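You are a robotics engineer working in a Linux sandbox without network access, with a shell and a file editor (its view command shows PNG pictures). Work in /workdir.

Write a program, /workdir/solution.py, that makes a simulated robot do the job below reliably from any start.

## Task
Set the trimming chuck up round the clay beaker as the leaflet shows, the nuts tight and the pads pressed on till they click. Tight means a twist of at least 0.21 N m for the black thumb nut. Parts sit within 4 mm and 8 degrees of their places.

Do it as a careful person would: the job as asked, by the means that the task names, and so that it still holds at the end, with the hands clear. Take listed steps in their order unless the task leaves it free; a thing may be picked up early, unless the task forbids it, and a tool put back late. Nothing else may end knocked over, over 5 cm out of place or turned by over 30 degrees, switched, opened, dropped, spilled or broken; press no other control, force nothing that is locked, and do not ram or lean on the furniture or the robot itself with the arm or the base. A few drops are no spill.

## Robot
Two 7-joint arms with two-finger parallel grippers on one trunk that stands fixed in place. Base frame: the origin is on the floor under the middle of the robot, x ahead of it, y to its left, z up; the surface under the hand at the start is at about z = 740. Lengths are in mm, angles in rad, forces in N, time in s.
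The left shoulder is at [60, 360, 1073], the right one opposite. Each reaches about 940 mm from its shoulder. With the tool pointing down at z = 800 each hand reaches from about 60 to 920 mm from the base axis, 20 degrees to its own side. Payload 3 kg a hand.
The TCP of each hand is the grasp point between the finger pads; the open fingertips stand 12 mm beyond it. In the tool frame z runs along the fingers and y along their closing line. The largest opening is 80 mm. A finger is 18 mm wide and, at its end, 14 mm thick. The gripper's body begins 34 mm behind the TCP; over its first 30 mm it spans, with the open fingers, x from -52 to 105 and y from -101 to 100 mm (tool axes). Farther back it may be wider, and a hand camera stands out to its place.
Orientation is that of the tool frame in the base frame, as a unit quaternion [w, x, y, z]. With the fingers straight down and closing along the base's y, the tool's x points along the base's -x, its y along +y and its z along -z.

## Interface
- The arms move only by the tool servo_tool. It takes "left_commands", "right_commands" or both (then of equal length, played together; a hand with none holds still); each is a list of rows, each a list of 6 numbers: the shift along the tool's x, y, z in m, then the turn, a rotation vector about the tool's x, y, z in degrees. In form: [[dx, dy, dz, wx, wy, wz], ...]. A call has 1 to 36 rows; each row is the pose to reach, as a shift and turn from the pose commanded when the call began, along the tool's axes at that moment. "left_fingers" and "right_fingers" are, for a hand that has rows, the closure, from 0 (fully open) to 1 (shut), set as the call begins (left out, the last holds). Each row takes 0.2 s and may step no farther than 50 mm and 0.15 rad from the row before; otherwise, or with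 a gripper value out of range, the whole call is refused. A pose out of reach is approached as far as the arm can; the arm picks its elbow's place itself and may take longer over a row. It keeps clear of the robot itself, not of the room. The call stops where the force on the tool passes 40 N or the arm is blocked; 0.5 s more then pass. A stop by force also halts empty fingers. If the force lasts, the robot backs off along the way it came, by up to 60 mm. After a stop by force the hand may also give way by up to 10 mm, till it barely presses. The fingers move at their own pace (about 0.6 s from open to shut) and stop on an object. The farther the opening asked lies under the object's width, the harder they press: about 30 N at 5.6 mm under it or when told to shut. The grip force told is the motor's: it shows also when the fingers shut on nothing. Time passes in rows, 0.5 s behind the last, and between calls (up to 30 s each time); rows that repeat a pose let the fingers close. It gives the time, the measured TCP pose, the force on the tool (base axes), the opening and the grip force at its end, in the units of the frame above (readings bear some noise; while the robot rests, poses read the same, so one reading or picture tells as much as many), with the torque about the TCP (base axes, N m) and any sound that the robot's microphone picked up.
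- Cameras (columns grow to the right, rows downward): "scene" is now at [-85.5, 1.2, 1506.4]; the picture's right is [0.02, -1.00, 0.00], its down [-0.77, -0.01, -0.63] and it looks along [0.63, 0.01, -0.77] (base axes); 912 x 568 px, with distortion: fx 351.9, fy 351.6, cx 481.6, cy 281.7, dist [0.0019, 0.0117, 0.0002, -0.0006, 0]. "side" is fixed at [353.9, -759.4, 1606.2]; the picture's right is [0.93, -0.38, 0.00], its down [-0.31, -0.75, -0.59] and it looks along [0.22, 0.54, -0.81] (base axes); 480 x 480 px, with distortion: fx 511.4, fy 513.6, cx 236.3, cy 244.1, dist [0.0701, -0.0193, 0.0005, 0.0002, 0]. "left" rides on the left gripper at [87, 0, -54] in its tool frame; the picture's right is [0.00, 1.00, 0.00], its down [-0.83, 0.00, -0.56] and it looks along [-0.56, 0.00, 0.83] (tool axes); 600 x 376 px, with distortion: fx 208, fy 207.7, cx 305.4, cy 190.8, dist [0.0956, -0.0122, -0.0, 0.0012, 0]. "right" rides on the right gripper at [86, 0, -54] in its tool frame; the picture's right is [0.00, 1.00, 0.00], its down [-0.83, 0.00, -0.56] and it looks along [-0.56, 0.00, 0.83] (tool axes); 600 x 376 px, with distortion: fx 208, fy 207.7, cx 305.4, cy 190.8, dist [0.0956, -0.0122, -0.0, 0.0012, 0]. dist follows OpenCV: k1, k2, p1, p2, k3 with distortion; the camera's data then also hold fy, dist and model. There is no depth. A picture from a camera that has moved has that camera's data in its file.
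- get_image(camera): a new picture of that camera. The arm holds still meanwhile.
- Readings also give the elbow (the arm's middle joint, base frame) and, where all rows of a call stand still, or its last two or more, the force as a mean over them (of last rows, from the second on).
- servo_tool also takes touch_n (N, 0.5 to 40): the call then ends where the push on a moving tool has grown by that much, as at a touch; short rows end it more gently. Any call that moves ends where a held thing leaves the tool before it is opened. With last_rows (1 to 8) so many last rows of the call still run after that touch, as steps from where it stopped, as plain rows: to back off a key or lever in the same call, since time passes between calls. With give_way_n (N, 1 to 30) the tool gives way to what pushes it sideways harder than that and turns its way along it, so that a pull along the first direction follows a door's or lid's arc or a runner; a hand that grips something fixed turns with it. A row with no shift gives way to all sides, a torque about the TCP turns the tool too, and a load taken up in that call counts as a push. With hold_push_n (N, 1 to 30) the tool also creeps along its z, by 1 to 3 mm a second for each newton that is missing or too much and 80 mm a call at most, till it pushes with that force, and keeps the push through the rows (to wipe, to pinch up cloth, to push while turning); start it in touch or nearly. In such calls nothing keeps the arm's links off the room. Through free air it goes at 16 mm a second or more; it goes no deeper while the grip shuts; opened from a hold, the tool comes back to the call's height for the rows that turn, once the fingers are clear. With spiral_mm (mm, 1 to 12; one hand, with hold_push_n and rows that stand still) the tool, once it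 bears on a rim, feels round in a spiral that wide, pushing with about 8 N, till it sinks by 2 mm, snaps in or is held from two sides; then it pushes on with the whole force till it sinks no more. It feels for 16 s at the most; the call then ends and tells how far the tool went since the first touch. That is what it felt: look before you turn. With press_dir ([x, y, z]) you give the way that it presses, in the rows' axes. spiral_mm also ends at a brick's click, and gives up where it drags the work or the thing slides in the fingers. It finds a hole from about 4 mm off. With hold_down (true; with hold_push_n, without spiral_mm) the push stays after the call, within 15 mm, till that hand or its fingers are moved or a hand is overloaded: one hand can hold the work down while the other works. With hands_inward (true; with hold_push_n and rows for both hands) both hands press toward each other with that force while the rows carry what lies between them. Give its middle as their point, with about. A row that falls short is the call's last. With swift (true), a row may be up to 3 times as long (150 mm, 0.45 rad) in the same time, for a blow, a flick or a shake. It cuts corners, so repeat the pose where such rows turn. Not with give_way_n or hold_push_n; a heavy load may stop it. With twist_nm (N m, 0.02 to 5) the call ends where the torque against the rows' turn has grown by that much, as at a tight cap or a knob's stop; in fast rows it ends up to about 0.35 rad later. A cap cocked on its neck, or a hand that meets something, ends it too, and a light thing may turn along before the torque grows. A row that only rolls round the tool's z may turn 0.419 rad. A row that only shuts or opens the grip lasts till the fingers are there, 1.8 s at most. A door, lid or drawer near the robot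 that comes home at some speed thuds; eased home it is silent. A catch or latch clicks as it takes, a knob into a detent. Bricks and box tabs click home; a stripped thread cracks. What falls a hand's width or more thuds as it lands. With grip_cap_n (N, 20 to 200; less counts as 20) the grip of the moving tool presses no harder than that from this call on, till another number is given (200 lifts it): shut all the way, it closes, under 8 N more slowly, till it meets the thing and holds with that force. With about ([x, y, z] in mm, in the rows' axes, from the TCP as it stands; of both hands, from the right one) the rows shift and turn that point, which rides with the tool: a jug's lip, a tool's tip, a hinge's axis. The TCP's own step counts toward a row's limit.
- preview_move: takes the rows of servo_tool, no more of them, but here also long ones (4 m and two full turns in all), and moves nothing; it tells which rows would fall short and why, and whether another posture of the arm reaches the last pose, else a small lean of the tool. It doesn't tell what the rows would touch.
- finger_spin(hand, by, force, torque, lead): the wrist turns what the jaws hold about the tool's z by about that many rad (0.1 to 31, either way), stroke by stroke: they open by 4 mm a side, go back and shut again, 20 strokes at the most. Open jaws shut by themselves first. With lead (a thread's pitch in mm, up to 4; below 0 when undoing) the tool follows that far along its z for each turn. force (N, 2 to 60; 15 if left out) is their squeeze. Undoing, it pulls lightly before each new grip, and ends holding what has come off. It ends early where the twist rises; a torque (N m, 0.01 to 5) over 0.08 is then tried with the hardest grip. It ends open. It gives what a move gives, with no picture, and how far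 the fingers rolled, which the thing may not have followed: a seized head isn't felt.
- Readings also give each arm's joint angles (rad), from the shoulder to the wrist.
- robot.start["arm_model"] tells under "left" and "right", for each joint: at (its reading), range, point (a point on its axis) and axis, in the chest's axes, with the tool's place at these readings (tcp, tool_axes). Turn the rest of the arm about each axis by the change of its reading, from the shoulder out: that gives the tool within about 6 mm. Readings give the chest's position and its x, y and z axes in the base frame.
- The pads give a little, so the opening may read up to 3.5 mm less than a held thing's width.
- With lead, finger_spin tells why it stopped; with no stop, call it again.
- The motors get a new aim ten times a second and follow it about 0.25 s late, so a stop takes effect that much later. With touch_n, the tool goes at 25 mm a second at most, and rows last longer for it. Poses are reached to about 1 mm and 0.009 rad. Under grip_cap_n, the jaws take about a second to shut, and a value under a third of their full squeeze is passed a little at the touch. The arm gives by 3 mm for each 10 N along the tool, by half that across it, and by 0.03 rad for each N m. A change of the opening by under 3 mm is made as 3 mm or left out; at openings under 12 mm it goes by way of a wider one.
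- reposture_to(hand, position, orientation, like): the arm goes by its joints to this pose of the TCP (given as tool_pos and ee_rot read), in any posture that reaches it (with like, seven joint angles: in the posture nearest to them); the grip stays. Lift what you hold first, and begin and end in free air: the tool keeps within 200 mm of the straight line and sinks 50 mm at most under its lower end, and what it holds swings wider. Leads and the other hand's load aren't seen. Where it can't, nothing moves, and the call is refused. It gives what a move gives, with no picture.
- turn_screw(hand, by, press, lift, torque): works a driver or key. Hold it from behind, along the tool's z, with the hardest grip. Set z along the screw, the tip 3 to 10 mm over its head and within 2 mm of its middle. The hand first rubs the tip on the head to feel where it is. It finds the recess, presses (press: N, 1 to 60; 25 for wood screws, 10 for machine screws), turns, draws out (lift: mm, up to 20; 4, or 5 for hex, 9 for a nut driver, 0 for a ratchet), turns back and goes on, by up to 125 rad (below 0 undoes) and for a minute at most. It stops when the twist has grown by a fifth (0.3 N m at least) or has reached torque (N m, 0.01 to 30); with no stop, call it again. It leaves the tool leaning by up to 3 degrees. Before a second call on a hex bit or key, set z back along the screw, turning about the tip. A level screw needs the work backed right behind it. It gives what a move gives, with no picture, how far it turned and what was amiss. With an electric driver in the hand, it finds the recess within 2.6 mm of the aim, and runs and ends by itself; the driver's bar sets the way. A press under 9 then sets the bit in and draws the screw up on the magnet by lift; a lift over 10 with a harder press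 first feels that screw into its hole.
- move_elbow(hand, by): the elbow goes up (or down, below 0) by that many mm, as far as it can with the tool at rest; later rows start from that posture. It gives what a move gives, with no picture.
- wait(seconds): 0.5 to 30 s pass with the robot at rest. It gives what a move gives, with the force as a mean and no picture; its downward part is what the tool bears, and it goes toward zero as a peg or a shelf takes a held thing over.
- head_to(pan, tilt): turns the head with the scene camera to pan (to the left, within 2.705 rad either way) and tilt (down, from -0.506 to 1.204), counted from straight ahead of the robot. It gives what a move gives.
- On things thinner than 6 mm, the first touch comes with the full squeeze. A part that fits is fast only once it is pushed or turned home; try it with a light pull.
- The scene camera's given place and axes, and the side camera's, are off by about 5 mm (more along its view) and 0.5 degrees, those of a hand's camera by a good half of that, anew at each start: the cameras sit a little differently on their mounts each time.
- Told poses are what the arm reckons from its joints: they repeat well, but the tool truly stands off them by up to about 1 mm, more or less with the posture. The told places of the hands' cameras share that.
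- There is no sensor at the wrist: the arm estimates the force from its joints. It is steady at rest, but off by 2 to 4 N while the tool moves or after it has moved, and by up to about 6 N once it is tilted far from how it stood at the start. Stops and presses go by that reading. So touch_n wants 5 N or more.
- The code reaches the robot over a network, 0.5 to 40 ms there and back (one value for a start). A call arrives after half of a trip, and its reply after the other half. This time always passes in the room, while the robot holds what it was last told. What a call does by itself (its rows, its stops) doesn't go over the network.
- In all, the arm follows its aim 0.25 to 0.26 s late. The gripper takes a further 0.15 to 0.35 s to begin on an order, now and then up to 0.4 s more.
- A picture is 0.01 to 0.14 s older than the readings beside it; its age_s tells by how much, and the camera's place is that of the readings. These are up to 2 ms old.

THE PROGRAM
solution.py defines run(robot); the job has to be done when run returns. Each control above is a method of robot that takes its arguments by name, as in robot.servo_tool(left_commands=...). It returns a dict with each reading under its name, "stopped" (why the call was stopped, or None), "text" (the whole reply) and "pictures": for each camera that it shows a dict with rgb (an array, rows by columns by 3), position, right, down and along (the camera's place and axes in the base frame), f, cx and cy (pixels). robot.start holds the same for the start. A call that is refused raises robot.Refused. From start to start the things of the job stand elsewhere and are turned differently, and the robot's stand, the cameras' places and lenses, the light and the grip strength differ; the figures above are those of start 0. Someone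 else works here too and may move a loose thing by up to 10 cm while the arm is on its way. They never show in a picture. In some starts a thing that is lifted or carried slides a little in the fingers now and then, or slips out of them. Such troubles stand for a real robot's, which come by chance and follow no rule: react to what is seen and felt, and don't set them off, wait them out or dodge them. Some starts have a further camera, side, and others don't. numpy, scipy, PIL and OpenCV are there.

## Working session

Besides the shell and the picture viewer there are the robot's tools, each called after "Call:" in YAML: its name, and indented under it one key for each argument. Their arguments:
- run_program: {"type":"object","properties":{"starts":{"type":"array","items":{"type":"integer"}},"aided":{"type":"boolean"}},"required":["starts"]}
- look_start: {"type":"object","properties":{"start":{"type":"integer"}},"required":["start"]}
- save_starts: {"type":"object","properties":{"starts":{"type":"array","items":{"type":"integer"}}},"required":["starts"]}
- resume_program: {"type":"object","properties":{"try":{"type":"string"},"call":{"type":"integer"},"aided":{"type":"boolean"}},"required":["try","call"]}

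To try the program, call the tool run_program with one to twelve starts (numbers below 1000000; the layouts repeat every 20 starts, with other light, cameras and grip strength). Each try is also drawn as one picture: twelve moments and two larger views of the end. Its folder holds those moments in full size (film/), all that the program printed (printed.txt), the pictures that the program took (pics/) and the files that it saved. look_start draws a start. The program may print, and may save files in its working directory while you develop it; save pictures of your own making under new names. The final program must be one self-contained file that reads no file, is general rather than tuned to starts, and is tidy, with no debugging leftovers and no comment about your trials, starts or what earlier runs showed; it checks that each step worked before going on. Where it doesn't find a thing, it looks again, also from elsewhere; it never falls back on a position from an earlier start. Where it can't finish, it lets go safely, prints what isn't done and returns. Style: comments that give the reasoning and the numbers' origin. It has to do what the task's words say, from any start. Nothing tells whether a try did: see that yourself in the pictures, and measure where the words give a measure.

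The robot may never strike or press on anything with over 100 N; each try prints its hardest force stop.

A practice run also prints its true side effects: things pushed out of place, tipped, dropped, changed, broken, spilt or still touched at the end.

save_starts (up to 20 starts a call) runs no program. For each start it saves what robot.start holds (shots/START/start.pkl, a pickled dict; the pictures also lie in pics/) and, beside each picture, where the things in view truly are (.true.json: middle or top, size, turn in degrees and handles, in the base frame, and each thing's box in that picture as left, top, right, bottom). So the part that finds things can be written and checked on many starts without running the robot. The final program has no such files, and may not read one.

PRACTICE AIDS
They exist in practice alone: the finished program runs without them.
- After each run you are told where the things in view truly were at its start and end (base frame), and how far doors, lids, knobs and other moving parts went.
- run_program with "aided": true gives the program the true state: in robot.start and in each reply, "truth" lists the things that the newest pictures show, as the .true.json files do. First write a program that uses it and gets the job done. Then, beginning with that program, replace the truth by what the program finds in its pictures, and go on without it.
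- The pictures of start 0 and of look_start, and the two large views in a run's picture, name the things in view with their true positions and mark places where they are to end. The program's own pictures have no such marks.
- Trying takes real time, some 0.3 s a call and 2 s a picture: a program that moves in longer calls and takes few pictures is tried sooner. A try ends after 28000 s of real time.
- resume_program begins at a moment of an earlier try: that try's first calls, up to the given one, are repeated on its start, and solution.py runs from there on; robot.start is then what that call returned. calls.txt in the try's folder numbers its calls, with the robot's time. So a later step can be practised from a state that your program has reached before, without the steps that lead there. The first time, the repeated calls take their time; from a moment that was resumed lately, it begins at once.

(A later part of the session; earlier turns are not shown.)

Call:
run_program:
  starts: [140,141,142,143,146,147,149,150,152,156,157,158]
  aided: true

```text
start 140: the program ran to its end; ended at 2846 s after 1740 calls; force stops 0; side effects: none; picture: runs/029_start140/film.png
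truly, at the start (base frame, mm): chuck plate middle [565.0, -75.0, 789.0], turned -90.0 degrees; chuck jaw middle [548.0, 126.0, 761.0], turned 54.0 degrees; nylon washer middle [580.0, -245.0, 766.0], turned -90.0 degrees; steel chuck post middle [655.0, -265.0, 787.0], turned -90.0 degrees; chuck jaw middle [571.0, 343.0, 749.0], turned -178.0 degrees; nylon washer middle [580.0, -295.0, 766.0], turned -90.0 degrees; steel chuck post middle [655.0, -320.0, 787.0], turned -90.0 degrees; chuck jaw middle [671.0, 225.0, 761.0], turned -135.0 degrees; nylon washer middle [580.0, -345.0, 766.0], turned -90.0 degrees; steel chuck post middle [655.0, -375.0, 787.0], turned -90.0 degrees; cork mat middle [435.0, 105.0, 758.0], turned -90.0 degrees; wooden centring cone middle [401.0, 200.0, 771.0], turned 47.0 degrees; upturned clay beaker middle [429.0, 346.0, 768.0], turned -174.0 degrees; brass trimming spinner middle [406.0, 37.0, 762.0], turned 111.0 degrees; black thumb nut middle [534.0, -256.0, 760.0], turned 126.0 degrees; rubber pad middle [417.0, -108.0, 765.0], turned 118.0 degrees
truly, at the end (base frame, mm): chuck plate middle [565.0, -74.0, 789.0], turned -91.0 degrees; chuck jaw middle [637.0, -76.0, 791.0], turned -1.0 degrees; nylon washer middle [659.0, -77.0, 802.0], turned -91.0 degrees; steel chuck post middle [545.0, -36.0, 817.0], turned 165.0 degrees; chuck jaw middle [531.0, -11.0, 791.0], turned 119.0 degrees; nylon washer middle [517.0, -155.0, 802.0], turned -31.0 degrees; steel chuck post middle [608.0, -76.0, 817.0], turned -76.0 degrees; chuck jaw middle [529.0, -135.0, 791.0], turned -121.0 degrees; nylon washer middle [520.0, 8.0, 802.0], turned 15.0 degrees; steel chuck post middle [545.0, -110.0, 817.0], turned 18.0 degrees; cork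 mat middle [565.0, -75.0, 788.0], turned -89.0 degrees; wooden centring cone middle [566.0, -75.0, 813.0], turned 46.0 degrees; upturned clay beaker middle [565.0, -75.0, 838.0], turned 16.0 degrees; brass trimming spinner middle [566.0, -75.0, 886.0], turned 110.0 degrees; black thumb nut middle [659.0, -76.0, 812.0], turned 93.0 degrees; rubber pad middle [545.0, -110.0, 849.0], turned 117.0 degrees
Trying again: the jaw slipped out of the fingers.
Trying again: the jaw is not plainly in its place.
Trying again: the thumb nut slipped out of the fingers.
Trying again: injected thumb nut.
Trying again: injected post.
Trying again: the post is not plainly in its place.
Trying again: the post is not plainly in its place.
Trying again: injected pad.
Trying again: the pad does not go home.
The chuck is set up.
calls [1740, 258] cpu 325

start 141: the program ran to its end; ended at 1593 s after 826 calls; force stops 0; side effects: none; picture: runs/029_start141/film.png
truly, at the start (base frame, mm): chuck plate middle [715.0, 25.0, 789.0], turned -90.0 degrees; chuck jaw middle [808.0, 222.0, 761.0], turned 66.0 degrees; nylon washer middle [730.0, -145.0, 766.0], turned -90.0 degrees; steel chuck post middle [805.0, -165.0, 787.0], turned -90.0 degrees; chuck jaw middle [676.0, 271.0, 761.0], turned 44.0 degrees; nylon washer middle [730.0, -195.0, 766.0], turned -90.0 degrees; steel chuck post middle [805.0, -220.0, 787.0], turned -90.0 degrees; chuck jaw middle [730.0, 403.0, 759.0], turned 32.0 degrees; nylon washer middle [730.0, -245.0, 766.0], turned -90.0 degrees; steel chuck post middle [805.0, -275.0, 787.0], turned -90.0 degrees; cork mat middle [585.0, 205.0, 758.0], turned -90.0 degrees; wooden centring cone middle [543.0, 307.0, 771.0], turned -45.0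 degrees; upturned clay beaker middle [633.0, 386.0, 796.0], turned -32.0 degrees; brass trimming spinner middle [567.0, 91.0, 762.0], turned 8.0 degrees; black thumb nut middle [655.0, -145.0, 760.0], turned 90.0 degrees; rubber pad middle [569.0, -91.0, 765.0], turned -167.0 degrees
truly, at the end (base frame, mm): chuck plate middle [715.0, 25.0, 789.0], turned -90.0 degrees; chuck jaw middle [808.0, 222.0, 761.0], turned 66.0 degrees; nylon washer middle [730.0, -145.0, 766.0], turned -90.0 degrees; steel chuck post middle [805.0, -165.0, 787.0], turned -90.0 degrees; chuck jaw middle [602.0, 359.0, 761.0], turned 31.0 degrees; nylon washer middle [730.0, -195.0, 766.0], turned -90.0 degrees; steel chuck post middle [805.0, -220.0, 787.0], turned -90.0 degrees; chuck jaw middle [572.0, -295.0, 761.0], turned -60.0 degrees; nylon washer middle [730.0, -245.0, 766.0], turned -90.0 degrees; steel chuck post middle [805.0, -275.0, 787.0], turned -90.0 degrees; cork mat middle [715.0, 25.0, 788.0], turned -90.0 degrees; wooden centring cone middle [571.0, 186.0, 771.0], turned 22.0 degrees; upturned clay beaker middle [810.0, 346.0, 796.0], turned -17.0 degrees; brass trimming spinner middle [621.0, 25.0, 792.0], turned 38.0 degrees; black thumb nut middle [655.0, -145.0, 760.0], turned 90.0 degrees; rubber pad middle [569.0, -91.0, 765.0], turned -167.0 degrees
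Trying again: injected cone.
Trying again: injected jaw.
Not finished: a step has not come off in twenty moves. Fitted so far: {'cork mat': 1}.
calls [826, 164] cpu 1144

start 142: the program ran to its end; ended at 2516 s after 1562 calls; force stops 0; side effects: none; picture: runs/029_start142/film.png
truly, at the start (base frame, mm): chuck plate middle [615.0, 25.0, 789.0], turned -90.0 degrees; chuck jaw middle [751.0, 312.0, 761.0], turned 84.0 degrees; nylon washer middle [630.0, -145.0, 766.0], turned -90.0 degrees; steel chuck post middle [705.0, -165.0, 787.0], turned -90.0 degrees; chuck jaw middle [568.0, 261.0, 761.0], turned 148.0 degrees; nylon washer middle [630.0, -195.0, 766.0], turned -90.0 degrees; steel chuck post middle [705.0, -220.0, 787.0], turned -90.0 degrees; chuck jaw middle [666.0, 350.0, 761.0], turned -20.0 degrees; nylon washer middle [630.0, -245.0, 766.0], turned -90.0 degrees; steel chuck post middle [705.0, -275.0, 787.0], turned -90.0 degrees; cork mat middle [485.0, 205.0, 758.0], turned -90.0 degrees; wooden centring cone middle [537.0, 351.0, 771.0], turned 75.0 degrees; upturned clay beaker middle [454.0, 367.0, 796.0], turned 21.0 degrees; brass trimming spinner middle [455.0, 71.0, 762.0], turned -105.0 degrees; black thumb nut middle [574.0, -147.0, 760.0], turned 169.0 degrees; rubber pad middle [480.0, -145.0, 765.0], turned 90.0 degrees
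truly, at the end (base frame, mm): chuck plate middle [615.0, 25.0, 789.0], turned -90.0 degrees; chuck jaw middle [579.0, -36.0, 791.0], turned -120.0 degrees; nylon washer middle [569.0, 107.0, 802.0], turned -56.0 degrees; steel chuck post middle [594.0, -11.0, 817.0], turned -96.0 degrees; chuck jaw middle [580.0, 86.0, 791.0], turned 120.0 degrees; nylon washer middle [568.0, -55.0, 802.0], turned -73.0 degrees; steel chuck post middle [658.0, 25.0, 817.0], turned -89.0 degrees; chuck jaw middle [687.0, 25.0, 791.0], turned 0.0 degrees; nylon washer middle [710.0, 25.0, 802.0], turned -90.0 degrees; steel chuck post middle [595.0, 61.0, 817.0], turned -103.0 degrees; cork mat middle [616.0, 25.0, 788.0], turned -70.0 degrees; wooden centring cone middle [616.0, 25.0, 813.0], turned 72.0 degrees; upturned clay beaker middle [615.0, 25.0, 838.0], turned 13.0 degrees; brass trimming spinner middle [615.0, 24.0, 886.0], turned -105.0 degrees; black thumb nut middle [569.0, 107.0, 812.0], turned 75.0 degrees; rubber pad middle [595.0, 61.0, 849.0], turned 88.0 degrees
Trying again: injected jaw.
Trying again: the jaw is not plainly in its place.
Trying again: the jaw is not plainly in its place.
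Trying again: injected washer.
Trying again: the fingers did not get round the washer.
Trying again: the washer is not where it was.
Trying again: the thumb nut is not where it was.
Trying again: injected spinner.
The chuck is set up.
calls [1562, 243] cpu 220

start 143: the program crashed; ended at 1766 s after 1041 calls; force stops 0; side effects: none; picture: runs/029_start143/film.png
truly, at the start (base frame, mm): chuck plate middle [665.0, 25.0, 789.0], turned -90.0 degrees; chuck jaw middle [791.0, 237.0, 761.0], turned 84.0 degrees; nylon washer middle [680.0, -145.0, 766.0], turned -90.0 degrees; steel chuck post middle [755.0, -165.0, 787.0], turned -90.0 degrees; chuck jaw middle [737.0, 274.0, 761.0], turned 97.0 degrees; nylon washer middle [680.0, -195.0, 766.0], turned -90.0 degrees; steel chuck post middle [755.0, -220.0, 787.0], turned -90.0 degrees; chuck jaw middle [665.0, 428.0, 749.0], turned -2.0 degrees; nylon washer middle [680.0, -245.0, 766.0], turned -90.0 degrees; steel chuck post middle [755.0, -275.0, 787.0], turned -90.0 degrees; cork mat middle [474.0, 215.0, 755.0], turned 0.0 degrees; wooden centring cone middle [516.0, 302.0, 771.0], turned 123.0 degrees; upturned clay beaker middle [504.0, 380.0, 796.0], turned 177.0 degrees; brass trimming spinner middle [520.0, 110.0, 762.0], turned -90.0 degrees; black thumb nut middle [515.0, 53.0, 760.0], turned 3.0 degrees; rubber pad middle [506.0, -103.0, 765.0], turned 14.0 degrees
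truly, at the end (base frame, mm): chuck plate middle [666.0, 25.0, 789.0], turned -91.0 degrees; chuck jaw middle [630.0, -37.0, 791.0], turned -121.0 degrees; nylon washer middle [619.0, 108.0, 802.0], turned -92.0 degrees; steel chuck post middle [755.0, -165.0, 787.0], turned -90.0 degrees; chuck jaw middle [737.0, 25.0, 791.0], turned -1.0 degrees; nylon washer middle [760.0, 24.0, 802.0], turned -62.0 degrees; steel chuck post middle [742.0, -219.0, 801.0], turned -91.0 degrees; chuck jaw middle [631.0, 88.0, 791.0], turned 119.0 degrees; nylon washer middle [618.0, -56.0, 802.0], turned -15.0 degrees; steel chuck post middle [755.0, -275.0, 787.0], turned -90.0 degrees; cork mat middle [666.0, 25.0, 788.0], turned -50.0 degrees; wooden centring cone middle [666.0, 25.0, 813.0], turned 122.0 degrees; upturned clay beaker middle [521.0, -215.0, 796.0], turned 117.0 degrees; brass trimming spinner middle [520.0, 110.0, 762.0], turned -90.0 degrees; black thumb nut middle [760.0, 24.0, 812.0], turned -25.0 degrees; rubber pad middle [506.0, -103.0, 765.0], turned 14.0 degrees
Trying again: injected post.
Traceback (most recent call last):
  File "solution.py", line 2180, in run
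    f(_Robot(robot)); print('calls',_N,'cpu',round(_time.process_time()-t))
    ~^^^^^^^^^^^^^^^
  File "solution.py", line 2085, in run
    job.set_up_chuck()
    ~~~~~~~~~~~~~~~~^^
  File "solution.py", line 1745, in set_up_chuck
    posts = [self.fit_part(hole) for hole in holes]
             ~~~~~~~~~~~~~^^^^^^
  File "solution.py", line 1780, in fit_part
    return self.persist(self.move_toward, place)
           ~~~~~~~~~~~~^^^^^^^^^^^^^^^^^^^^^^^^^
  File "solution.py", line 1758, in persist
    self.take_stock()
    ~~~~~~~~~~~~~~~^^
  File "solution.py", line 2116, in g
    r=f(self,*a,**k)
  File "solution.py", line 1659, in take_stock
    if self.inspect(part) < 0.28:
       ~~~~~~~~~~~~^^^^^^
  File "solution.py", line 2116, in g
    r=f(self,*a,**k)
  File "solution.py", line 1666, in inspect
    score, seen = search.part_at(part.middle, also=[part, *other_guesses])
                  ~~~~~~~~~~~~~~^^^^^^^^^^^^^^^^^^^^^^^^^^^^^^^^^^^^^^^^^^
  File "solution.py", line 1183, in part_at
    views, also = self.best_views(place), [*also, *self.outlined([place])]  # a neighbour may have the same colour
                                                   ~~~~~~~~~~~~~^^^^^^^^^
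  File "solution.py", line 1114, in outlined
    return [body for find, count in finds for _, body in sorted(map(find, places), key=lambda pair: -pair[0])[:count]]
                                                         ~~~~~~^^^^^^^^^^^^^^^^^^^^^^^^^^^^^^^^^^^^^^^^^^^^^^
  File "solution.py", line 1107, in lying
    merit = self.gleam(middles, axes)
  File "solution.py", line 1093, in gleam
    return mean_seen([view.gleam(middles, axes, mask) for view, mask in self.gleam_masks.items()])
  File "solution.py", line 1047, in mean_seen
    values = np.hstack(samples)
ValueError: need at least one array to concatenate

start 146: the program crashed; ended at 3795 s after 2338 calls; force stops 0; side effects: chuck pad on the floor; picture: runs/029_start146/film.png
truly, at the start (base frame, mm): chuck plate middle [715.0, -25.0, 789.0], turned -90.0 degrees; chuck jaw middle [802.0, 147.0, 761.0], turned -159.0 degrees; nylon washer middle [730.0, -195.0, 766.0], turned -90.0 degrees; steel chuck post middle [805.0, -215.0, 787.0], turned -90.0 degrees; chuck jaw middle [711.0, 260.0, 761.0], turned -170.0 degrees; nylon washer middle [730.0, -245.0, 766.0], turned -90.0 degrees; steel chuck post middle [805.0, -270.0, 787.0], turned -90.0 degrees; chuck jaw middle [781.0, 313.0, 761.0], turned 171.0 degrees; nylon washer middle [730.0, -295.0, 766.0], turned -90.0 degrees; steel chuck post middle [805.0, -325.0, 787.0], turned -90.0 degrees; cork mat middle [610.0, 186.0, 758.0], turned 101.0 degrees; wooden centring cone middle [563.0, 336.0, 771.0], turned -97.0 degrees; upturned clay beaker middle [658.0, 382.0, 784.0], turned -107.0 degrees; brass trimming spinner middle [570.0, 60.0, 762.0], turned -90.0 degrees; black thumb nut middle [557.0, -125.0, 760.0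], turned 56.0 degrees; rubber pad middle [564.0, -29.0, 765.0], turned 180.0 degrees
truly, at the end (base frame, mm): chuck plate middle [715.0, -25.0, 789.0], turned -91.0 degrees; chuck jaw middle [679.0, -86.0, 791.0], turned -120.0 degrees; nylon washer middle [670.0, 57.0, 802.0], turned -89.0 degrees; steel chuck post middle [694.0, -61.0, 817.0], turned -61.0 degrees; chuck jaw middle [681.0, 37.0, 791.0], turned 119.0 degrees; nylon washer middle [809.0, -26.0, 802.0], turned -47.0 degrees; steel chuck post middle [759.0, -26.0, 817.0], turned -89.0 degrees; chuck jaw middle [788.0, -26.0, 791.0], turned -1.0 degrees; nylon washer middle [667.0, -106.0, 802.0], turned -60.0 degrees; steel chuck post middle [695.0, 12.0, 817.0], turned 127.0 degrees; cork mat middle [716.0, -25.0, 788.0], turned 70.0 degrees; wooden centring cone middle [716.0, -25.0, 813.0], turned -78.0 degrees; upturned clay beaker middle [658.0, 382.0, 784.0], turned -107.0 degrees; brass trimming spinner middle [572.0, -185.0, 762.0], turned -90.0 degrees; black thumb nut middle [809.0, -26.0, 812.0], turned -41.0 degrees; rubber pad middle [694.0, -61.0, 849.0], turned -156.0 degrees
in _run_code
  File "solution.py", line 2180, in run
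    f(_Robot(robot)); print('calls',_N,'cpu',round(_time.process_time()-t))
    ~^^^^^^^^^^^^^^^
  File "solution.py", line 2085, in run
    job.set_up_chuck()
    ~~~~~~~~~~~~~~~~^^
  File "solution.py", line 1747, in set_up_chuck
    self.fit_pad(post, hole)
    ~~~~~~~~~~~~^^^^^^^^^^^^
  File "solution.py", line 2116, in g
    r=f(self,*a,**k)
  File "solution.py", line 1786, in fit_pad
    pad = self.fit_part(place)
  File "solution.py", line 1780, in fit_part
    return self.persist(self.move_toward, place)
           ~~~~~~~~~~~~^^^^^^^^^^^^^^^^^^^^^^^^^
  File "solution.py", line 1760, in persist
    if result := step(*arguments):
                 ~~~~^^^^^^^^^^^^
  File "solution.py", line 2116, in g
    r=f(self,*a,**k)
  File "solution.py", line 1804, in move_toward
    self.take_stock()
    ~~~~~~~~~~~~~~~^^
  File "solution.py", line 2116, in g
    r=f(self,*a,**k)
  File "solution.py", line 1659, in take_stock
    if self.inspect(part) < 0.28:
       ~~~~~~~~~~~~^^^^^^
  File "solution.py", line 2116, in g
    r=f(self,*a,**k)
  File "solution.py", line 1666, in inspect
    score, seen = search.part_at(part.middle, also=[part, *other_guesses])
                  ~~~~~~~~~~~~~~^^^^^^^^^^^^^^^^^^^^^^^^^^^^^^^^^^^^^^^^^^
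  File "solution.py", line 1183, in part_at
    views, also = self.best_views(place), [*also, *self.outlined([place])]  # a neighbour may have the same colour
                                                   ~~~~~~~~~~~~~^^^^^^^^^
  File "solution.py", line 1114, in outlined
    return [body for find, count in finds for _, body in sorted(map(find, places), key=lambda pair: -pair[0])[:count]]
                                                         ~~~~~~^^^^^^^^^^^^^^^^^^^^^^^^^^^^^^^^^^^^^^^^^^^^^^
  File "solution.py", line 1101, in standing
    merit = mean_seen([view.edge_clarity(body, feet - feet.mean(0), mask) for view, mask in self.outline_masks.items()])
  File "solution.py", line 1047, in mean_seen
    values = np.hstack(samples)
    return _nx.concatenate(arrs, 1, dtype=dtype, casting=casting)
           ~~~~~~~~~~~~~~~^^^^^^^^^^^^^^^^^^^^^^^^^^^^^^^^^^^^^^^
ValueError: need at least one array to concatenate

start 147: the program crashed; ended at 2457 s after 1514 calls; force stops 0; side effects: none; picture: runs/029_start147/film.png
truly, at the start (base frame, mm): chuck plate middle [715.0, -75.0, 789.0], turned -90.0 degrees; chuck jaw middle [837.0, 130.0, 761.0], turned 120.0 degrees; nylon washer middle [730.0, -245.0, 766.0], turned -90.0 degrees; steel chuck post middle [805.0, -265.0, 787.0], turned -90.0 degrees; chuck jaw middle [687.0, 340.0, 749.0], turned -174.0 degrees; nylon washer middle [730.0, -295.0, 766.0], turned -90.0 degrees; steel chuck post middle [805.0, -320.0, 787.0], turned -90.0 degrees; chuck jaw middle [554.0, 280.0, 761.0], turned -9.0 degrees; nylon washer middle [730.0, -345.0, 766.0], turned -90.0 degrees; steel chuck post middle [805.0, -375.0, 787.0], turned -90.0 degrees; cork mat middle [585.0, 105.0, 758.0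], turned -90.0 degrees; wooden centring cone middle [658.0, 151.0, 771.0], turned 111.0 degrees; upturned clay beaker middle [809.0, 363.0, 769.0], turned 3.0 degrees; brass trimming spinner middle [570.0, 10.0, 762.0], turned -90.0 degrees; black thumb nut middle [619.0, -236.0, 760.0], turned 90.0 degrees; rubber pad middle [640.0, -284.0, 765.0], turned -114.0 degrees
truly, at the end (base frame, mm): chuck plate middle [716.0, -74.0, 789.0], turned -91.0 degrees; chuck jaw middle [680.0, -134.0, 791.0], turned -121.0 degrees; nylon washer middle [671.0, 8.0, 802.0], turned -135.0 degrees; steel chuck post middle [760.0, -74.0, 817.0], turned -90.0 degrees; chuck jaw middle [682.0, -11.0, 791.0], turned 119.0 degrees; nylon washer middle [811.0, -76.0, 802.0], turned -62.0 degrees; steel chuck post middle [695.0, -110.0, 817.0], turned -86.0 degrees; chuck jaw middle [789.0, -75.0, 791.0], turned -1.0 degrees; nylon washer middle [668.0, -155.0, 802.0], turned -30.0 degrees; steel chuck post middle [696.0, -36.0, 817.0], turned -92.0 degrees; cork mat middle [717.0, -74.0, 788.0], turned -122.0 degrees; wooden centring cone middle [717.0, -73.0, 813.0], turned 115.0 degrees; upturned clay beaker middle [809.0, 363.0, 769.0], turned 3.0 degrees; brass trimming spinner middle [570.0, 10.0, 762.0], turned -90.0 degrees; black thumb nut middle [668.0, -154.0, 812.0], turned 51.0 degrees; rubber pad middle [760.0, -74.0, 849.0], turned -115.0 degrees
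he pad can not be gripped where it seems to lie.
Traceback (most recent call last):
  File "solution.py", line 2180, in run
    f(_Robot(robot)); print('calls',_N,'cpu',round(_time.process_time()-t))
    ~^^^^^^^^^^^^^^^
  File "solution.py", line 2085, in run
    job.set_up_chuck()
    ~~~~~~~~~~~~~~~~^^
  File "solution.py", line 1747, in set_up_chuck
    self.fit_pad(post, hole)
    ~~~~~~~~~~~~^^^^^^^^^^^^
  File "solution.py", line 2116, in g
    r=f(self,*a,**k)
  File "solution.py", line 1786, in fit_pad
    pad = self.fit_part(place)
  File "solution.py", line 1780, in fit_part
    return self.persist(self.move_toward, place)
           ~~~~~~~~~~~~^^^^^^^^^^^^^^^^^^^^^^^^^
  File "solution.py", line 1758, in persist
    self.take_stock()
    ~~~~~~~~~~~~~~~^^
  File "solution.py", line 2116, in g
    r=f(self,*a,**k)
  File "solution.py", line 1659, in take_stock
    if self.inspect(part) < 0.28:
       ~~~~~~~~~~~~^^^^^^
  File "solution.py", line 2116, in g
    r=f(self,*a,**k)
  File "solution.py", line 1666, in inspect
    score, seen = search.part_at(part.middle, also=[part, *other_guesses])
                  ~~~~~~~~~~~~~~^^^^^^^^^^^^^^^^^^^^^^^^^^^^^^^^^^^^^^^^^^
  File "solution.py", line 1183, in part_at
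    views, also = self.best_views(place), [*also, *self.outlined([place])]  # a neighbour may have the same colour
                                                   ~~~~~~~~~~~~~^^^^^^^^^
  File "solution.py", line 1114, in outlined
    return [body for find, count in finds for _, body in sorted(map(find, places), key=lambda pair: -pair[0])[:count]]
                                                         ~~~~~~^^^^^^^^^^^^^^^^^^^^^^^^^^^^^^^^^^^^^^^^^^^^^^
  File "solution.py", line 1101, in standing
    merit = mean_seen([view.edge_clarity(body, feet - feet.mean(0), mask) for view, mask in self.outline_masks.items()])
  File "solution.py", line 1047, in mean_seen
    values = np.hstack(samples)
ValueError: need at least one array to concatenate

start 149: the program ran to its end; ended at 2070 s after 1274 calls; force stops 1, the hardest at 40 N; side effects: none; picture: runs/029_start149/film.png
truly, at the start (base frame, mm): chuck plate middle [515.0, 25.0, 789.0], turned -90.0 degrees; chuck jaw middle [484.0, 226.0, 761.0], turned -9.0 degrees; nylon washer middle [530.0, -145.0, 766.0], turned -90.0 degrees; steel chuck post middle [605.0, -165.0, 787.0], turned -90.0 degrees; chuck jaw middle [603.0, 273.0, 761.0], turned 27.0 degrees; nylon washer middle [530.0, -195.0, 766.0], turned -90.0 degrees; steel chuck post middle [605.0, -220.0, 787.0], turned -90.0 degrees; chuck jaw middle [464.0, 392.0, 761.0], turned -165.0 degrees; nylon washer middle [530.0, -245.0, 766.0], turned -90.0 degrees; steel chuck post middle [605.0, -275.0, 787.0], turned -90.0 degrees; cork mat middle [328.0, 183.0, 756.0], turned -141.0 degrees; wooden centring cone middle [544.0, 417.0, 759.0], turned -172.0 degrees; upturned clay beaker middle [340.0, 300.0, 796.0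], turned 59.0 degrees; brass trimming spinner middle [365.0, -24.0, 762.0], turned 171.0 degrees; black thumb nut middle [455.0, -145.0, 760.0], turned 90.0 degrees; rubber pad middle [380.0, -145.0, 765.0], turned 90.0 degrees
truly, at the end (base frame, mm): chuck plate middle [516.0, 24.0, 789.0], turned -91.0 degrees; chuck jaw middle [478.0, -36.0, 791.0], turned -121.0 degrees; nylon washer middle [471.0, 107.0, 802.0], turned -122.0 degrees; steel chuck post middle [557.0, 24.0, 817.0], turned -90.0 degrees; chuck jaw middle [586.0, 23.0, 791.0], turned -1.0 degrees; nylon washer middle [467.0, -55.0, 802.0], turned -47.0 degrees; steel chuck post middle [495.0, 61.0, 817.0], turned -93.0 degrees; chuck jaw middle [482.0, 86.0, 791.0], turned 119.0 degrees; nylon washer middle [610.0, 22.0, 802.0], turned -91.0 degrees; steel chuck post middle [494.0, -11.0, 817.0], turned -78.0 degrees; cork mat middle [517.0, 24.0, 788.0], turned 173.0 degrees; wooden centring cone middle [516.0, 25.0, 813.0], turned -180.0 degrees; upturned clay beaker middle [516.0, 25.0, 838.0], turned 27.0 degrees; brass trimming spinner middle [517.0, 25.0, 886.0], turned 169.0 degrees; black thumb nut middle [610.0, 22.0, 812.0], turned 66.0 degrees; rubber pad middle [557.0, 24.0, 849.0], turned 81.0 degrees
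Trying again: injected cone.
Trying again: injected thumb nut.
Trying again: injected pad.
The chuck is set up.
calls [1274, 177] cpu 154

start 150: the program ran to its end; ended at 2841 s after 1813 calls; force stops 1, the hardest at 40 N; side effects: none; picture: runs/029_start150/film.png
truly, at the start (base frame, mm): chuck plate middle [665.0, 25.0, 789.0], turned -90.0 degrees; chuck jaw middle [639.0, 233.0, 761.0], turned -3.0 degrees; nylon washer middle [680.0, -145.0, 766.0], turned -90.0 degrees; steel chuck post middle [755.0, -165.0, 787.0], turned -90.0 degrees; chuck jaw middle [692.0, 310.0, 761.0], turned 120.0 degrees; nylon washer middle [680.0, -195.0, 766.0], turned -90.0 degrees; steel chuck post middle [755.0, -220.0, 787.0], turned -90.0 degrees; chuck jaw middle [660.0, 447.0, 749.0], turned 154.0 degrees; nylon washer middle [680.0, -245.0, 766.0], turned -90.0 degrees; steel chuck post middle [755.0, -275.0, 787.0], turned -90.0 degrees; cork mat middle [482.0, 219.0, 757.0], turned -172.0 degrees; wooden centring cone middle [580.0, 326.0, 771.0], turned 81.0 degrees; upturned clay beaker middle [558.0, 460.0, 769.0], turned -178.0 degrees; brass trimming spinner middle [520.0, 110.0, 762.0], turned -90.0 degrees; black thumb nut middle [630.0, -147.0, 760.0], turned -63.0 degrees; rubber pad middle [547.0, -146.0, 765.0], turned 175.0 degrees
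truly, at the end (base frame, mm): chuck plate middle [666.0, 25.0, 789.0], turned -90.0 degrees; chuck jaw middle [630.0, -36.0, 791.0], turned -120.0 degrees; nylon washer middle [620.0, 107.0, 802.0], turned -152.0 degrees; steel chuck post middle [646.0, 62.0, 817.0], turned -89.0 degrees; chuck jaw middle [738.0, 25.0, 791.0], turned 0.0 degrees; nylon washer middle [760.0, 24.0, 802.0], turned -61.0 degrees; steel chuck post middle [645.0, -12.0, 817.0], turned -85.0 degrees; chuck jaw middle [631.0, 88.0, 791.0], turned 119.0 degrees; nylon washer middle [619.0, -56.0, 802.0], turned -86.0 degrees; steel chuck post middle [709.0, 26.0, 817.0], turned -75.0 degrees; cork mat middle [666.0, 26.0, 788.0], turned 154.0 degrees; wooden centring cone middle [667.0, 25.0, 813.0], turned 161.0 degrees; upturned clay beaker middle [667.0, 26.0, 838.0], turned 0.0 degrees; brass trimming spinner middle [668.0, 26.0, 886.0], turned -91.0 degrees; black thumb nut middle [760.0, 25.0, 812.0], turned -142.0 degrees; rubber pad middle [646.0, 62.0, 849.0], turned 175.0 degrees
Trying again: the cone is not plainly in its place.
Trying again: the fingers did not get round the cone.
Trying again: the jaw is not plainly in its place.
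Trying again: the jaw is not where it was.
Trying again: injected jaw.
Trying again: injected washer.
Trying again: the thumb nut slipped out of the fingers.
Trying again: injected thumb nut.
Trying again: injected post.
The pad has not clicked, so its post is turned over.
The chuck is set up.
calls [1813, 265] cpu 327

start 152: the program ran to its end; ended at 2055 s after 1214 calls; force stops 1, the hardest at 40 N; side effects: none; picture: runs/029_start152/film.png
truly, at the start (base frame, mm): chuck plate middle [515.0, -25.0, 789.0], turned -90.0 degrees; chuck jaw middle [524.0, 138.0, 761.0], turned 179.0 degrees; nylon washer middle [530.0, -195.0, 766.0], turned -90.0 degrees; steel chuck post middle [605.0, -215.0, 787.0], turned -90.0 degrees; chuck jaw middle [436.0, 383.0, 755.0], turned -106.0 degrees; nylon washer middle [530.0, -245.0, 766.0], turned -90.0 degrees; steel chuck post middle [605.0, -270.0, 787.0], turned -90.0 degrees; chuck jaw middle [580.0, 266.0, 761.0], turned 157.0 degrees; nylon washer middle [530.0, -295.0, 766.0], turned -90.0 degrees; steel chuck post middle [605.0, -325.0, 787.0], turned -90.0 degrees; cork mat middle [350.0, 99.0, 758.0], turned -84.0 degrees; wooden centring cone middle [533.0, 365.0, 765.0], turned -77.0 degrees; upturned clay beaker middle [466.0, 256.0, 796.0], turned -137.0 degrees; brass trimming spinner middle [356.0, 22.0, 762.0], turned -23.0 degrees; black thumb nut middle [473.0, -197.0, 760.0], turned -176.0 degrees; rubber pad middle [366.0, -151.0, 765.0], turned 64.0 degrees
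truly, at the end (base frame, mm): chuck plate middle [515.0, -25.0, 789.0], turned -90.0 degrees; chuck jaw middle [480.0, 37.0, 791.0], turned 120.0 degrees; nylon washer middle [468.0, -106.0, 802.0], turned -30.0 degrees; steel chuck post middle [558.0, -25.0, 817.0], turned -90.0 degrees; chuck jaw middle [479.0, -87.0, 791.0], turned -120.0 degrees; nylon washer middle [468.0, 57.0, 802.0], turned 160.0 degrees; steel chuck post middle [495.0, 11.0, 817.0], turned -90.0 degrees; chuck jaw middle [587.0, -25.0, 791.0], turned -1.0 degrees; nylon washer middle [608.0, -26.0, 802.0], turned -90.0 degrees; steel chuck post middle [493.0, -62.0, 817.0], turned -136.0 degrees; cork mat middle [516.0, -25.0, 788.0], turned -74.0 degrees; wooden centring cone middle [516.0, -25.0, 813.0], turned -78.0 degrees; upturned clay beaker middle [514.0, -25.0, 838.0], turned -144.0 degrees; brass trimming spinner middle [515.0, -25.0, 886.0], turned -24.0 degrees; black thumb nut middle [468.0, 57.0, 812.0], turned 145.0 degrees; rubber pad middle [495.0, 11.0, 849.0], turned 60.0 degrees
Trying again: the cork mat is not plainly in its place.
Trying again: injected jaw.
Trying again: injected washer.
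Trying again: injected post.
The chuck is set up.
calls [1214, 170] cpu 238

start 156: the program ran to its end; ended at 4041 s after 2232 calls; force stops 3, the hardest at 44 N; side effects: none; picture: runs/029_start156/film.png
truly, at the start (base frame, mm): chuck plate middle [565.0, -75.0, 789.0], turned -90.0 degrees; chuck jaw middle [684.0, 107.0, 761.0], turned 174.0 degrees; nylon washer middle [580.0, -245.0, 766.0], turned -90.0 degrees; steel chuck post middle [655.0, -265.0, 787.0], turned -90.0 degrees; chuck jaw middle [649.0, 271.0, 761.0], turned 75.0 degrees; nylon washer middle [580.0, -295.0, 766.0], turned -90.0 degrees; steel chuck post middle [655.0, -320.0, 787.0], turned -90.0 degrees; chuck jaw middle [492.0, 343.0, 749.0], turned -44.0 degrees; nylon washer middle [580.0, -345.0, 766.0], turned -90.0 degrees; steel chuck post middle [655.0, -375.0, 787.0], turned -90.0 degrees; cork mat middle [382.0, 77.0, 757.0], turned 169.0 degrees; wooden centring cone middle [398.0, 293.0, 771.0], turned -93.0 degrees; upturned clay beaker middle [443.0, 166.0, 796.0], turned -127.0 degrees; brass trimming spinner middle [413.0, -82.0, 762.0], turned -32.0 degrees; black thumb nut middle [518.0, -249.0, 760.0], turned 106.0 degrees; rubber pad middle [453.0, -242.0, 765.0], turned -152.0 degrees
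truly, at the end (base frame, mm): chuck plate middle [565.0, -76.0, 789.0], turned -91.0 degrees; chuck jaw middle [529.0, -13.0, 791.0], turned 119.0 degrees; nylon washer middle [659.0, -76.0, 802.0], turned -90.0 degrees; steel chuck post middle [543.0, -39.0, 817.0], turned -93.0 degrees; chuck jaw middle [636.0, -76.0, 791.0], turned -1.0 degrees; nylon washer middle [517.0, -157.0, 802.0], turned -48.0 degrees; steel chuck post middle [428.0, -70.0, 757.0], turned 15.0 degrees; chuck jaw middle [529.0, -137.0, 791.0], turned -121.0 degrees; nylon washer middle [519.0, 6.0, 802.0], turned -151.0 degrees; steel chuck post middle [607.0, -76.0, 817.0], turned -91.0 degrees; cork mat middle [564.0, -76.0, 788.0], turned 140.0 degrees; wooden centring cone middle [565.0, -76.0, 813.0], turned -96.0 degrees; upturned clay beaker middle [542.0, 203.0, 796.0], turned -128.0 degrees; brass trimming spinner middle [502.0, 84.0, 762.0], turned 12.0 degrees; black thumb nut middle [518.0, 6.0, 812.0], turned 86.0 degrees; rubber pad middle [461.0, 165.0, 765.0], turned -112.0 degrees
Trying again: the jaw is not plainly in its place.
Trying again: injected thumb nut.
Trying again: stopped in row 9 (left hand): the force on the tool passed its limit at 44 N (the readings are from after the stop); the commanded pose is now the measured one.
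Trying again: stopped in row 3 (left hand): the force on the tool passed its limit at 42 N (the readings are from after the stop); the commanded pose is now the measured one.
Trying again: stopped in row 3 (left hand): the force on the tool passed its limit at 43 N (the readings are from after the stop); the commanded pose is now the measured one.
Trying again: injected post.
Trying again: the beaker is not where it was.
The pad has not clicked, so its post is turned over.
Trying again: the post is not plainly in its place.
Trying again: the post is not where it was.
Trying again: the post can not be gripped where it seems to lie.
Trying again: the post can not be gripped where it seems to lie.
Not finished: no post is to be found. Fitted so far: {'cork mat': 1, 'cone': 1, 'jaw': 3, 'washer': 3, 'thumb nut': 3, 'post': 2, 'pad': 2}.
calls [2232, 371] cpu 1488

start 157: the program ran to its end; ended at 3657 s after 1814 calls; force stops 0; side effects: none; picture: runs/029_start157/film.png
truly, at the start (base frame, mm): chuck plate middle [715.0, -25.0, 789.0], turned -90.0 degrees; chuck jaw middle [530.0, 164.0, 760.0], turned -50.0 degrees; nylon washer middle [730.0, -195.0, 766.0], turned -90.0 degrees; steel chuck post middle [805.0, -215.0, 787.0], turned -90.0 degrees; chuck jaw middle [762.0, 225.0, 761.0], turned -180.0 degrees; nylon washer middle [730.0, -245.0, 766.0], turned -90.0 degrees; steel chuck post middle [805.0, -270.0, 787.0], turned -90.0 degrees; chuck jaw middle [741.0, 365.0, 756.0], turned -155.0 degrees; nylon washer middle [730.0, -295.0, 766.0], turned -90.0 degrees; steel chuck post middle [805.0, -325.0, 787.0], turned -90.0 degrees; cork mat middle [530.0, -64.0, 756.0], turned -121.0 degrees; wooden centring cone middle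 [646.0, 386.0, 759.0], turned 170.0 degrees; upturned clay beaker middle [669.0, 258.0, 796.0], turned -2.0 degrees; brass trimming spinner middle [570.0, 60.0, 762.0], turned -90.0 degrees; black thumb nut middle [626.0, -187.0, 760.0], turned -156.0 degrees; rubber pad middle [580.0, -195.0, 765.0], turned 90.0 degrees
truly, at the end (base frame, mm): chuck plate middle [714.0, -26.0, 789.0], turned -91.0 degrees; chuck jaw middle [785.0, -26.0, 791.0], turned -1.0 degrees; nylon washer middle [668.0, 57.0, 802.0], turned -136.0 degrees; steel chuck post middle [757.0, -25.0, 817.0], turned -76.0 degrees; chuck jaw middle [678.0, -86.0, 791.0], turned -121.0 degrees; nylon washer middle [808.0, -27.0, 802.0], turned -61.0 degrees; steel chuck post middle [853.0, -154.0, 757.0], turned 1.0 degrees; chuck jaw middle [679.0, 38.0, 791.0], turned 119.0 degrees; nylon washer middle [665.0, -106.0, 802.0], turned -61.0 degrees; steel chuck post middle [692.0, -62.0, 817.0], turned 177.0 degrees; cork mat middle [713.0, -26.0, 788.0], turned -37.0 degrees; wooden centring cone middle [714.0, -26.0, 813.0], turned 125.0 degrees; upturned clay beaker middle [669.0, 258.0, 796.0], turned -2.0 degrees; brass trimming spinner middle [570.0, 60.0, 762.0], turned -90.0 degrees; black thumb nut middle [665.0, -106.0, 812.0], turned 174.0 degrees; rubber pad middle [580.0, -195.0, 765.0], turned 90.0 degrees
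Trying again: injected cone.
Trying again: the jaw is not plainly in its place.
Trying again: the jaw slipped out of the fingers.
Trying again: the post is not plainly in its place.
Trying again: the post can not be gripped where it seems to lie.
Trying again: injected post.
Trying again: the arm did not get there.
Trying again: the post can not be gripped where it seems to lie.
Trying again: the post can not be gripped where it seems to lie.
Trying again: the post is not where it was.
Trying again: the post can not be gripped where it seems to lie.
Trying again: the fingers did not get round the post.
Trying again: the post is not where it was.
Not finished: no post is to be found. Fitted so far: {'cork mat': 1, 'cone': 1, 'jaw': 3, 'washer': 3, 'thumb nut': 3, 'post': 2}.
calls [1814, 321] cpu 1590

start 158: the program ran to its end; ended at 2375 s after 1478 calls; force stops 0; side effects: none; picture: runs/029_start158/film.png
truly, at the start (base frame, mm): chuck plate middle [565.0, 75.0, 789.0], turned -90.0 degrees; chuck jaw middle [612.0, 255.0, 761.0], turned -180.0 degrees; nylon washer middle [580.0, -95.0, 766.0], turned -90.0 degrees; steel chuck post middle [655.0, -115.0, 787.0], turned -90.0 degrees; chuck jaw middle [505.0, 477.0, 756.0], turned -81.0 degrees; nylon washer middle [580.0, -145.0, 766.0], turned -90.0 degrees; steel chuck post middle [655.0, -170.0, 787.0], turned -90.0 degrees; chuck jaw middle [665.0, 397.0, 761.0], turned -112.0 degrees; nylon washer middle [580.0, -195.0, 766.0], turned -90.0 degrees; steel chuck post middle [655.0, -225.0, 787.0], turned -90.0 degrees; cork mat middle [399.0, 48.0, 758.0], turned -86.0 degrees; wooden centring cone middle [409.0, 463.0, 766.0], turned 164.0 degrees; upturned clay beaker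 middle [522.0, 365.0, 796.0], turned 162.0 degrees; brass trimming spinner middle [409.0, 191.0, 762.0], turned 48.0 degrees; black thumb nut middle [505.0, -95.0, 760.0], turned 90.0 degrees; rubber pad middle [411.0, -21.0, 765.0], turned 168.0 degrees
truly, at the end (base frame, mm): chuck plate middle [566.0, 75.0, 789.0], turned -91.0 degrees; chuck jaw middle [531.0, 139.0, 791.0], turned 119.0 degrees; nylon washer middle [520.0, 158.0, 802.0], turned -120.0 degrees; steel chuck post middle [608.0, 75.0, 817.0], turned -89.0 degrees; chuck jaw middle [529.0, 15.0, 791.0], turned -121.0 degrees; nylon washer middle [517.0, -4.0, 802.0], turned -91.0 degrees; steel chuck post middle [546.0, 114.0, 817.0], turned -93.0 degrees; chuck jaw middle [637.0, 74.0, 791.0], turned -1.0 degrees; nylon washer middle [659.0, 74.0, 802.0], turned -92.0 degrees; steel chuck post middle [544.0, 40.0, 817.0], turned 63.0 degrees; cork mat middle [566.0, 75.0, 788.0], turned -74.0 degrees; wooden centring cone middle [566.0, 76.0, 813.0], turned 158.0 degrees; upturned clay beaker middle [567.0, 75.0, 838.0], turned 147.0 degrees; brass trimming spinner middle [566.0, 76.0, 886.0], turned 49.0 degrees; black thumb nut middle [660.0, 74.0, 812.0], turned 66.0 degrees; rubber pad middle [546.0, 114.0, 849.0], turned 166.0 degrees
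Trying again: injected cork mat.
Trying again: injected jaw.
Trying again: the jaw is not plainly in its place.
Trying again: the jaw is not plainly in its place.
Trying again: injected washer.
Trying again: the post is not plainly in its place.
Trying again: the post is not where it was.
Trying again: injected beaker.
Trying again: injected spinner.
The chuck is set up.
calls [1478, 204] cpu 207
```

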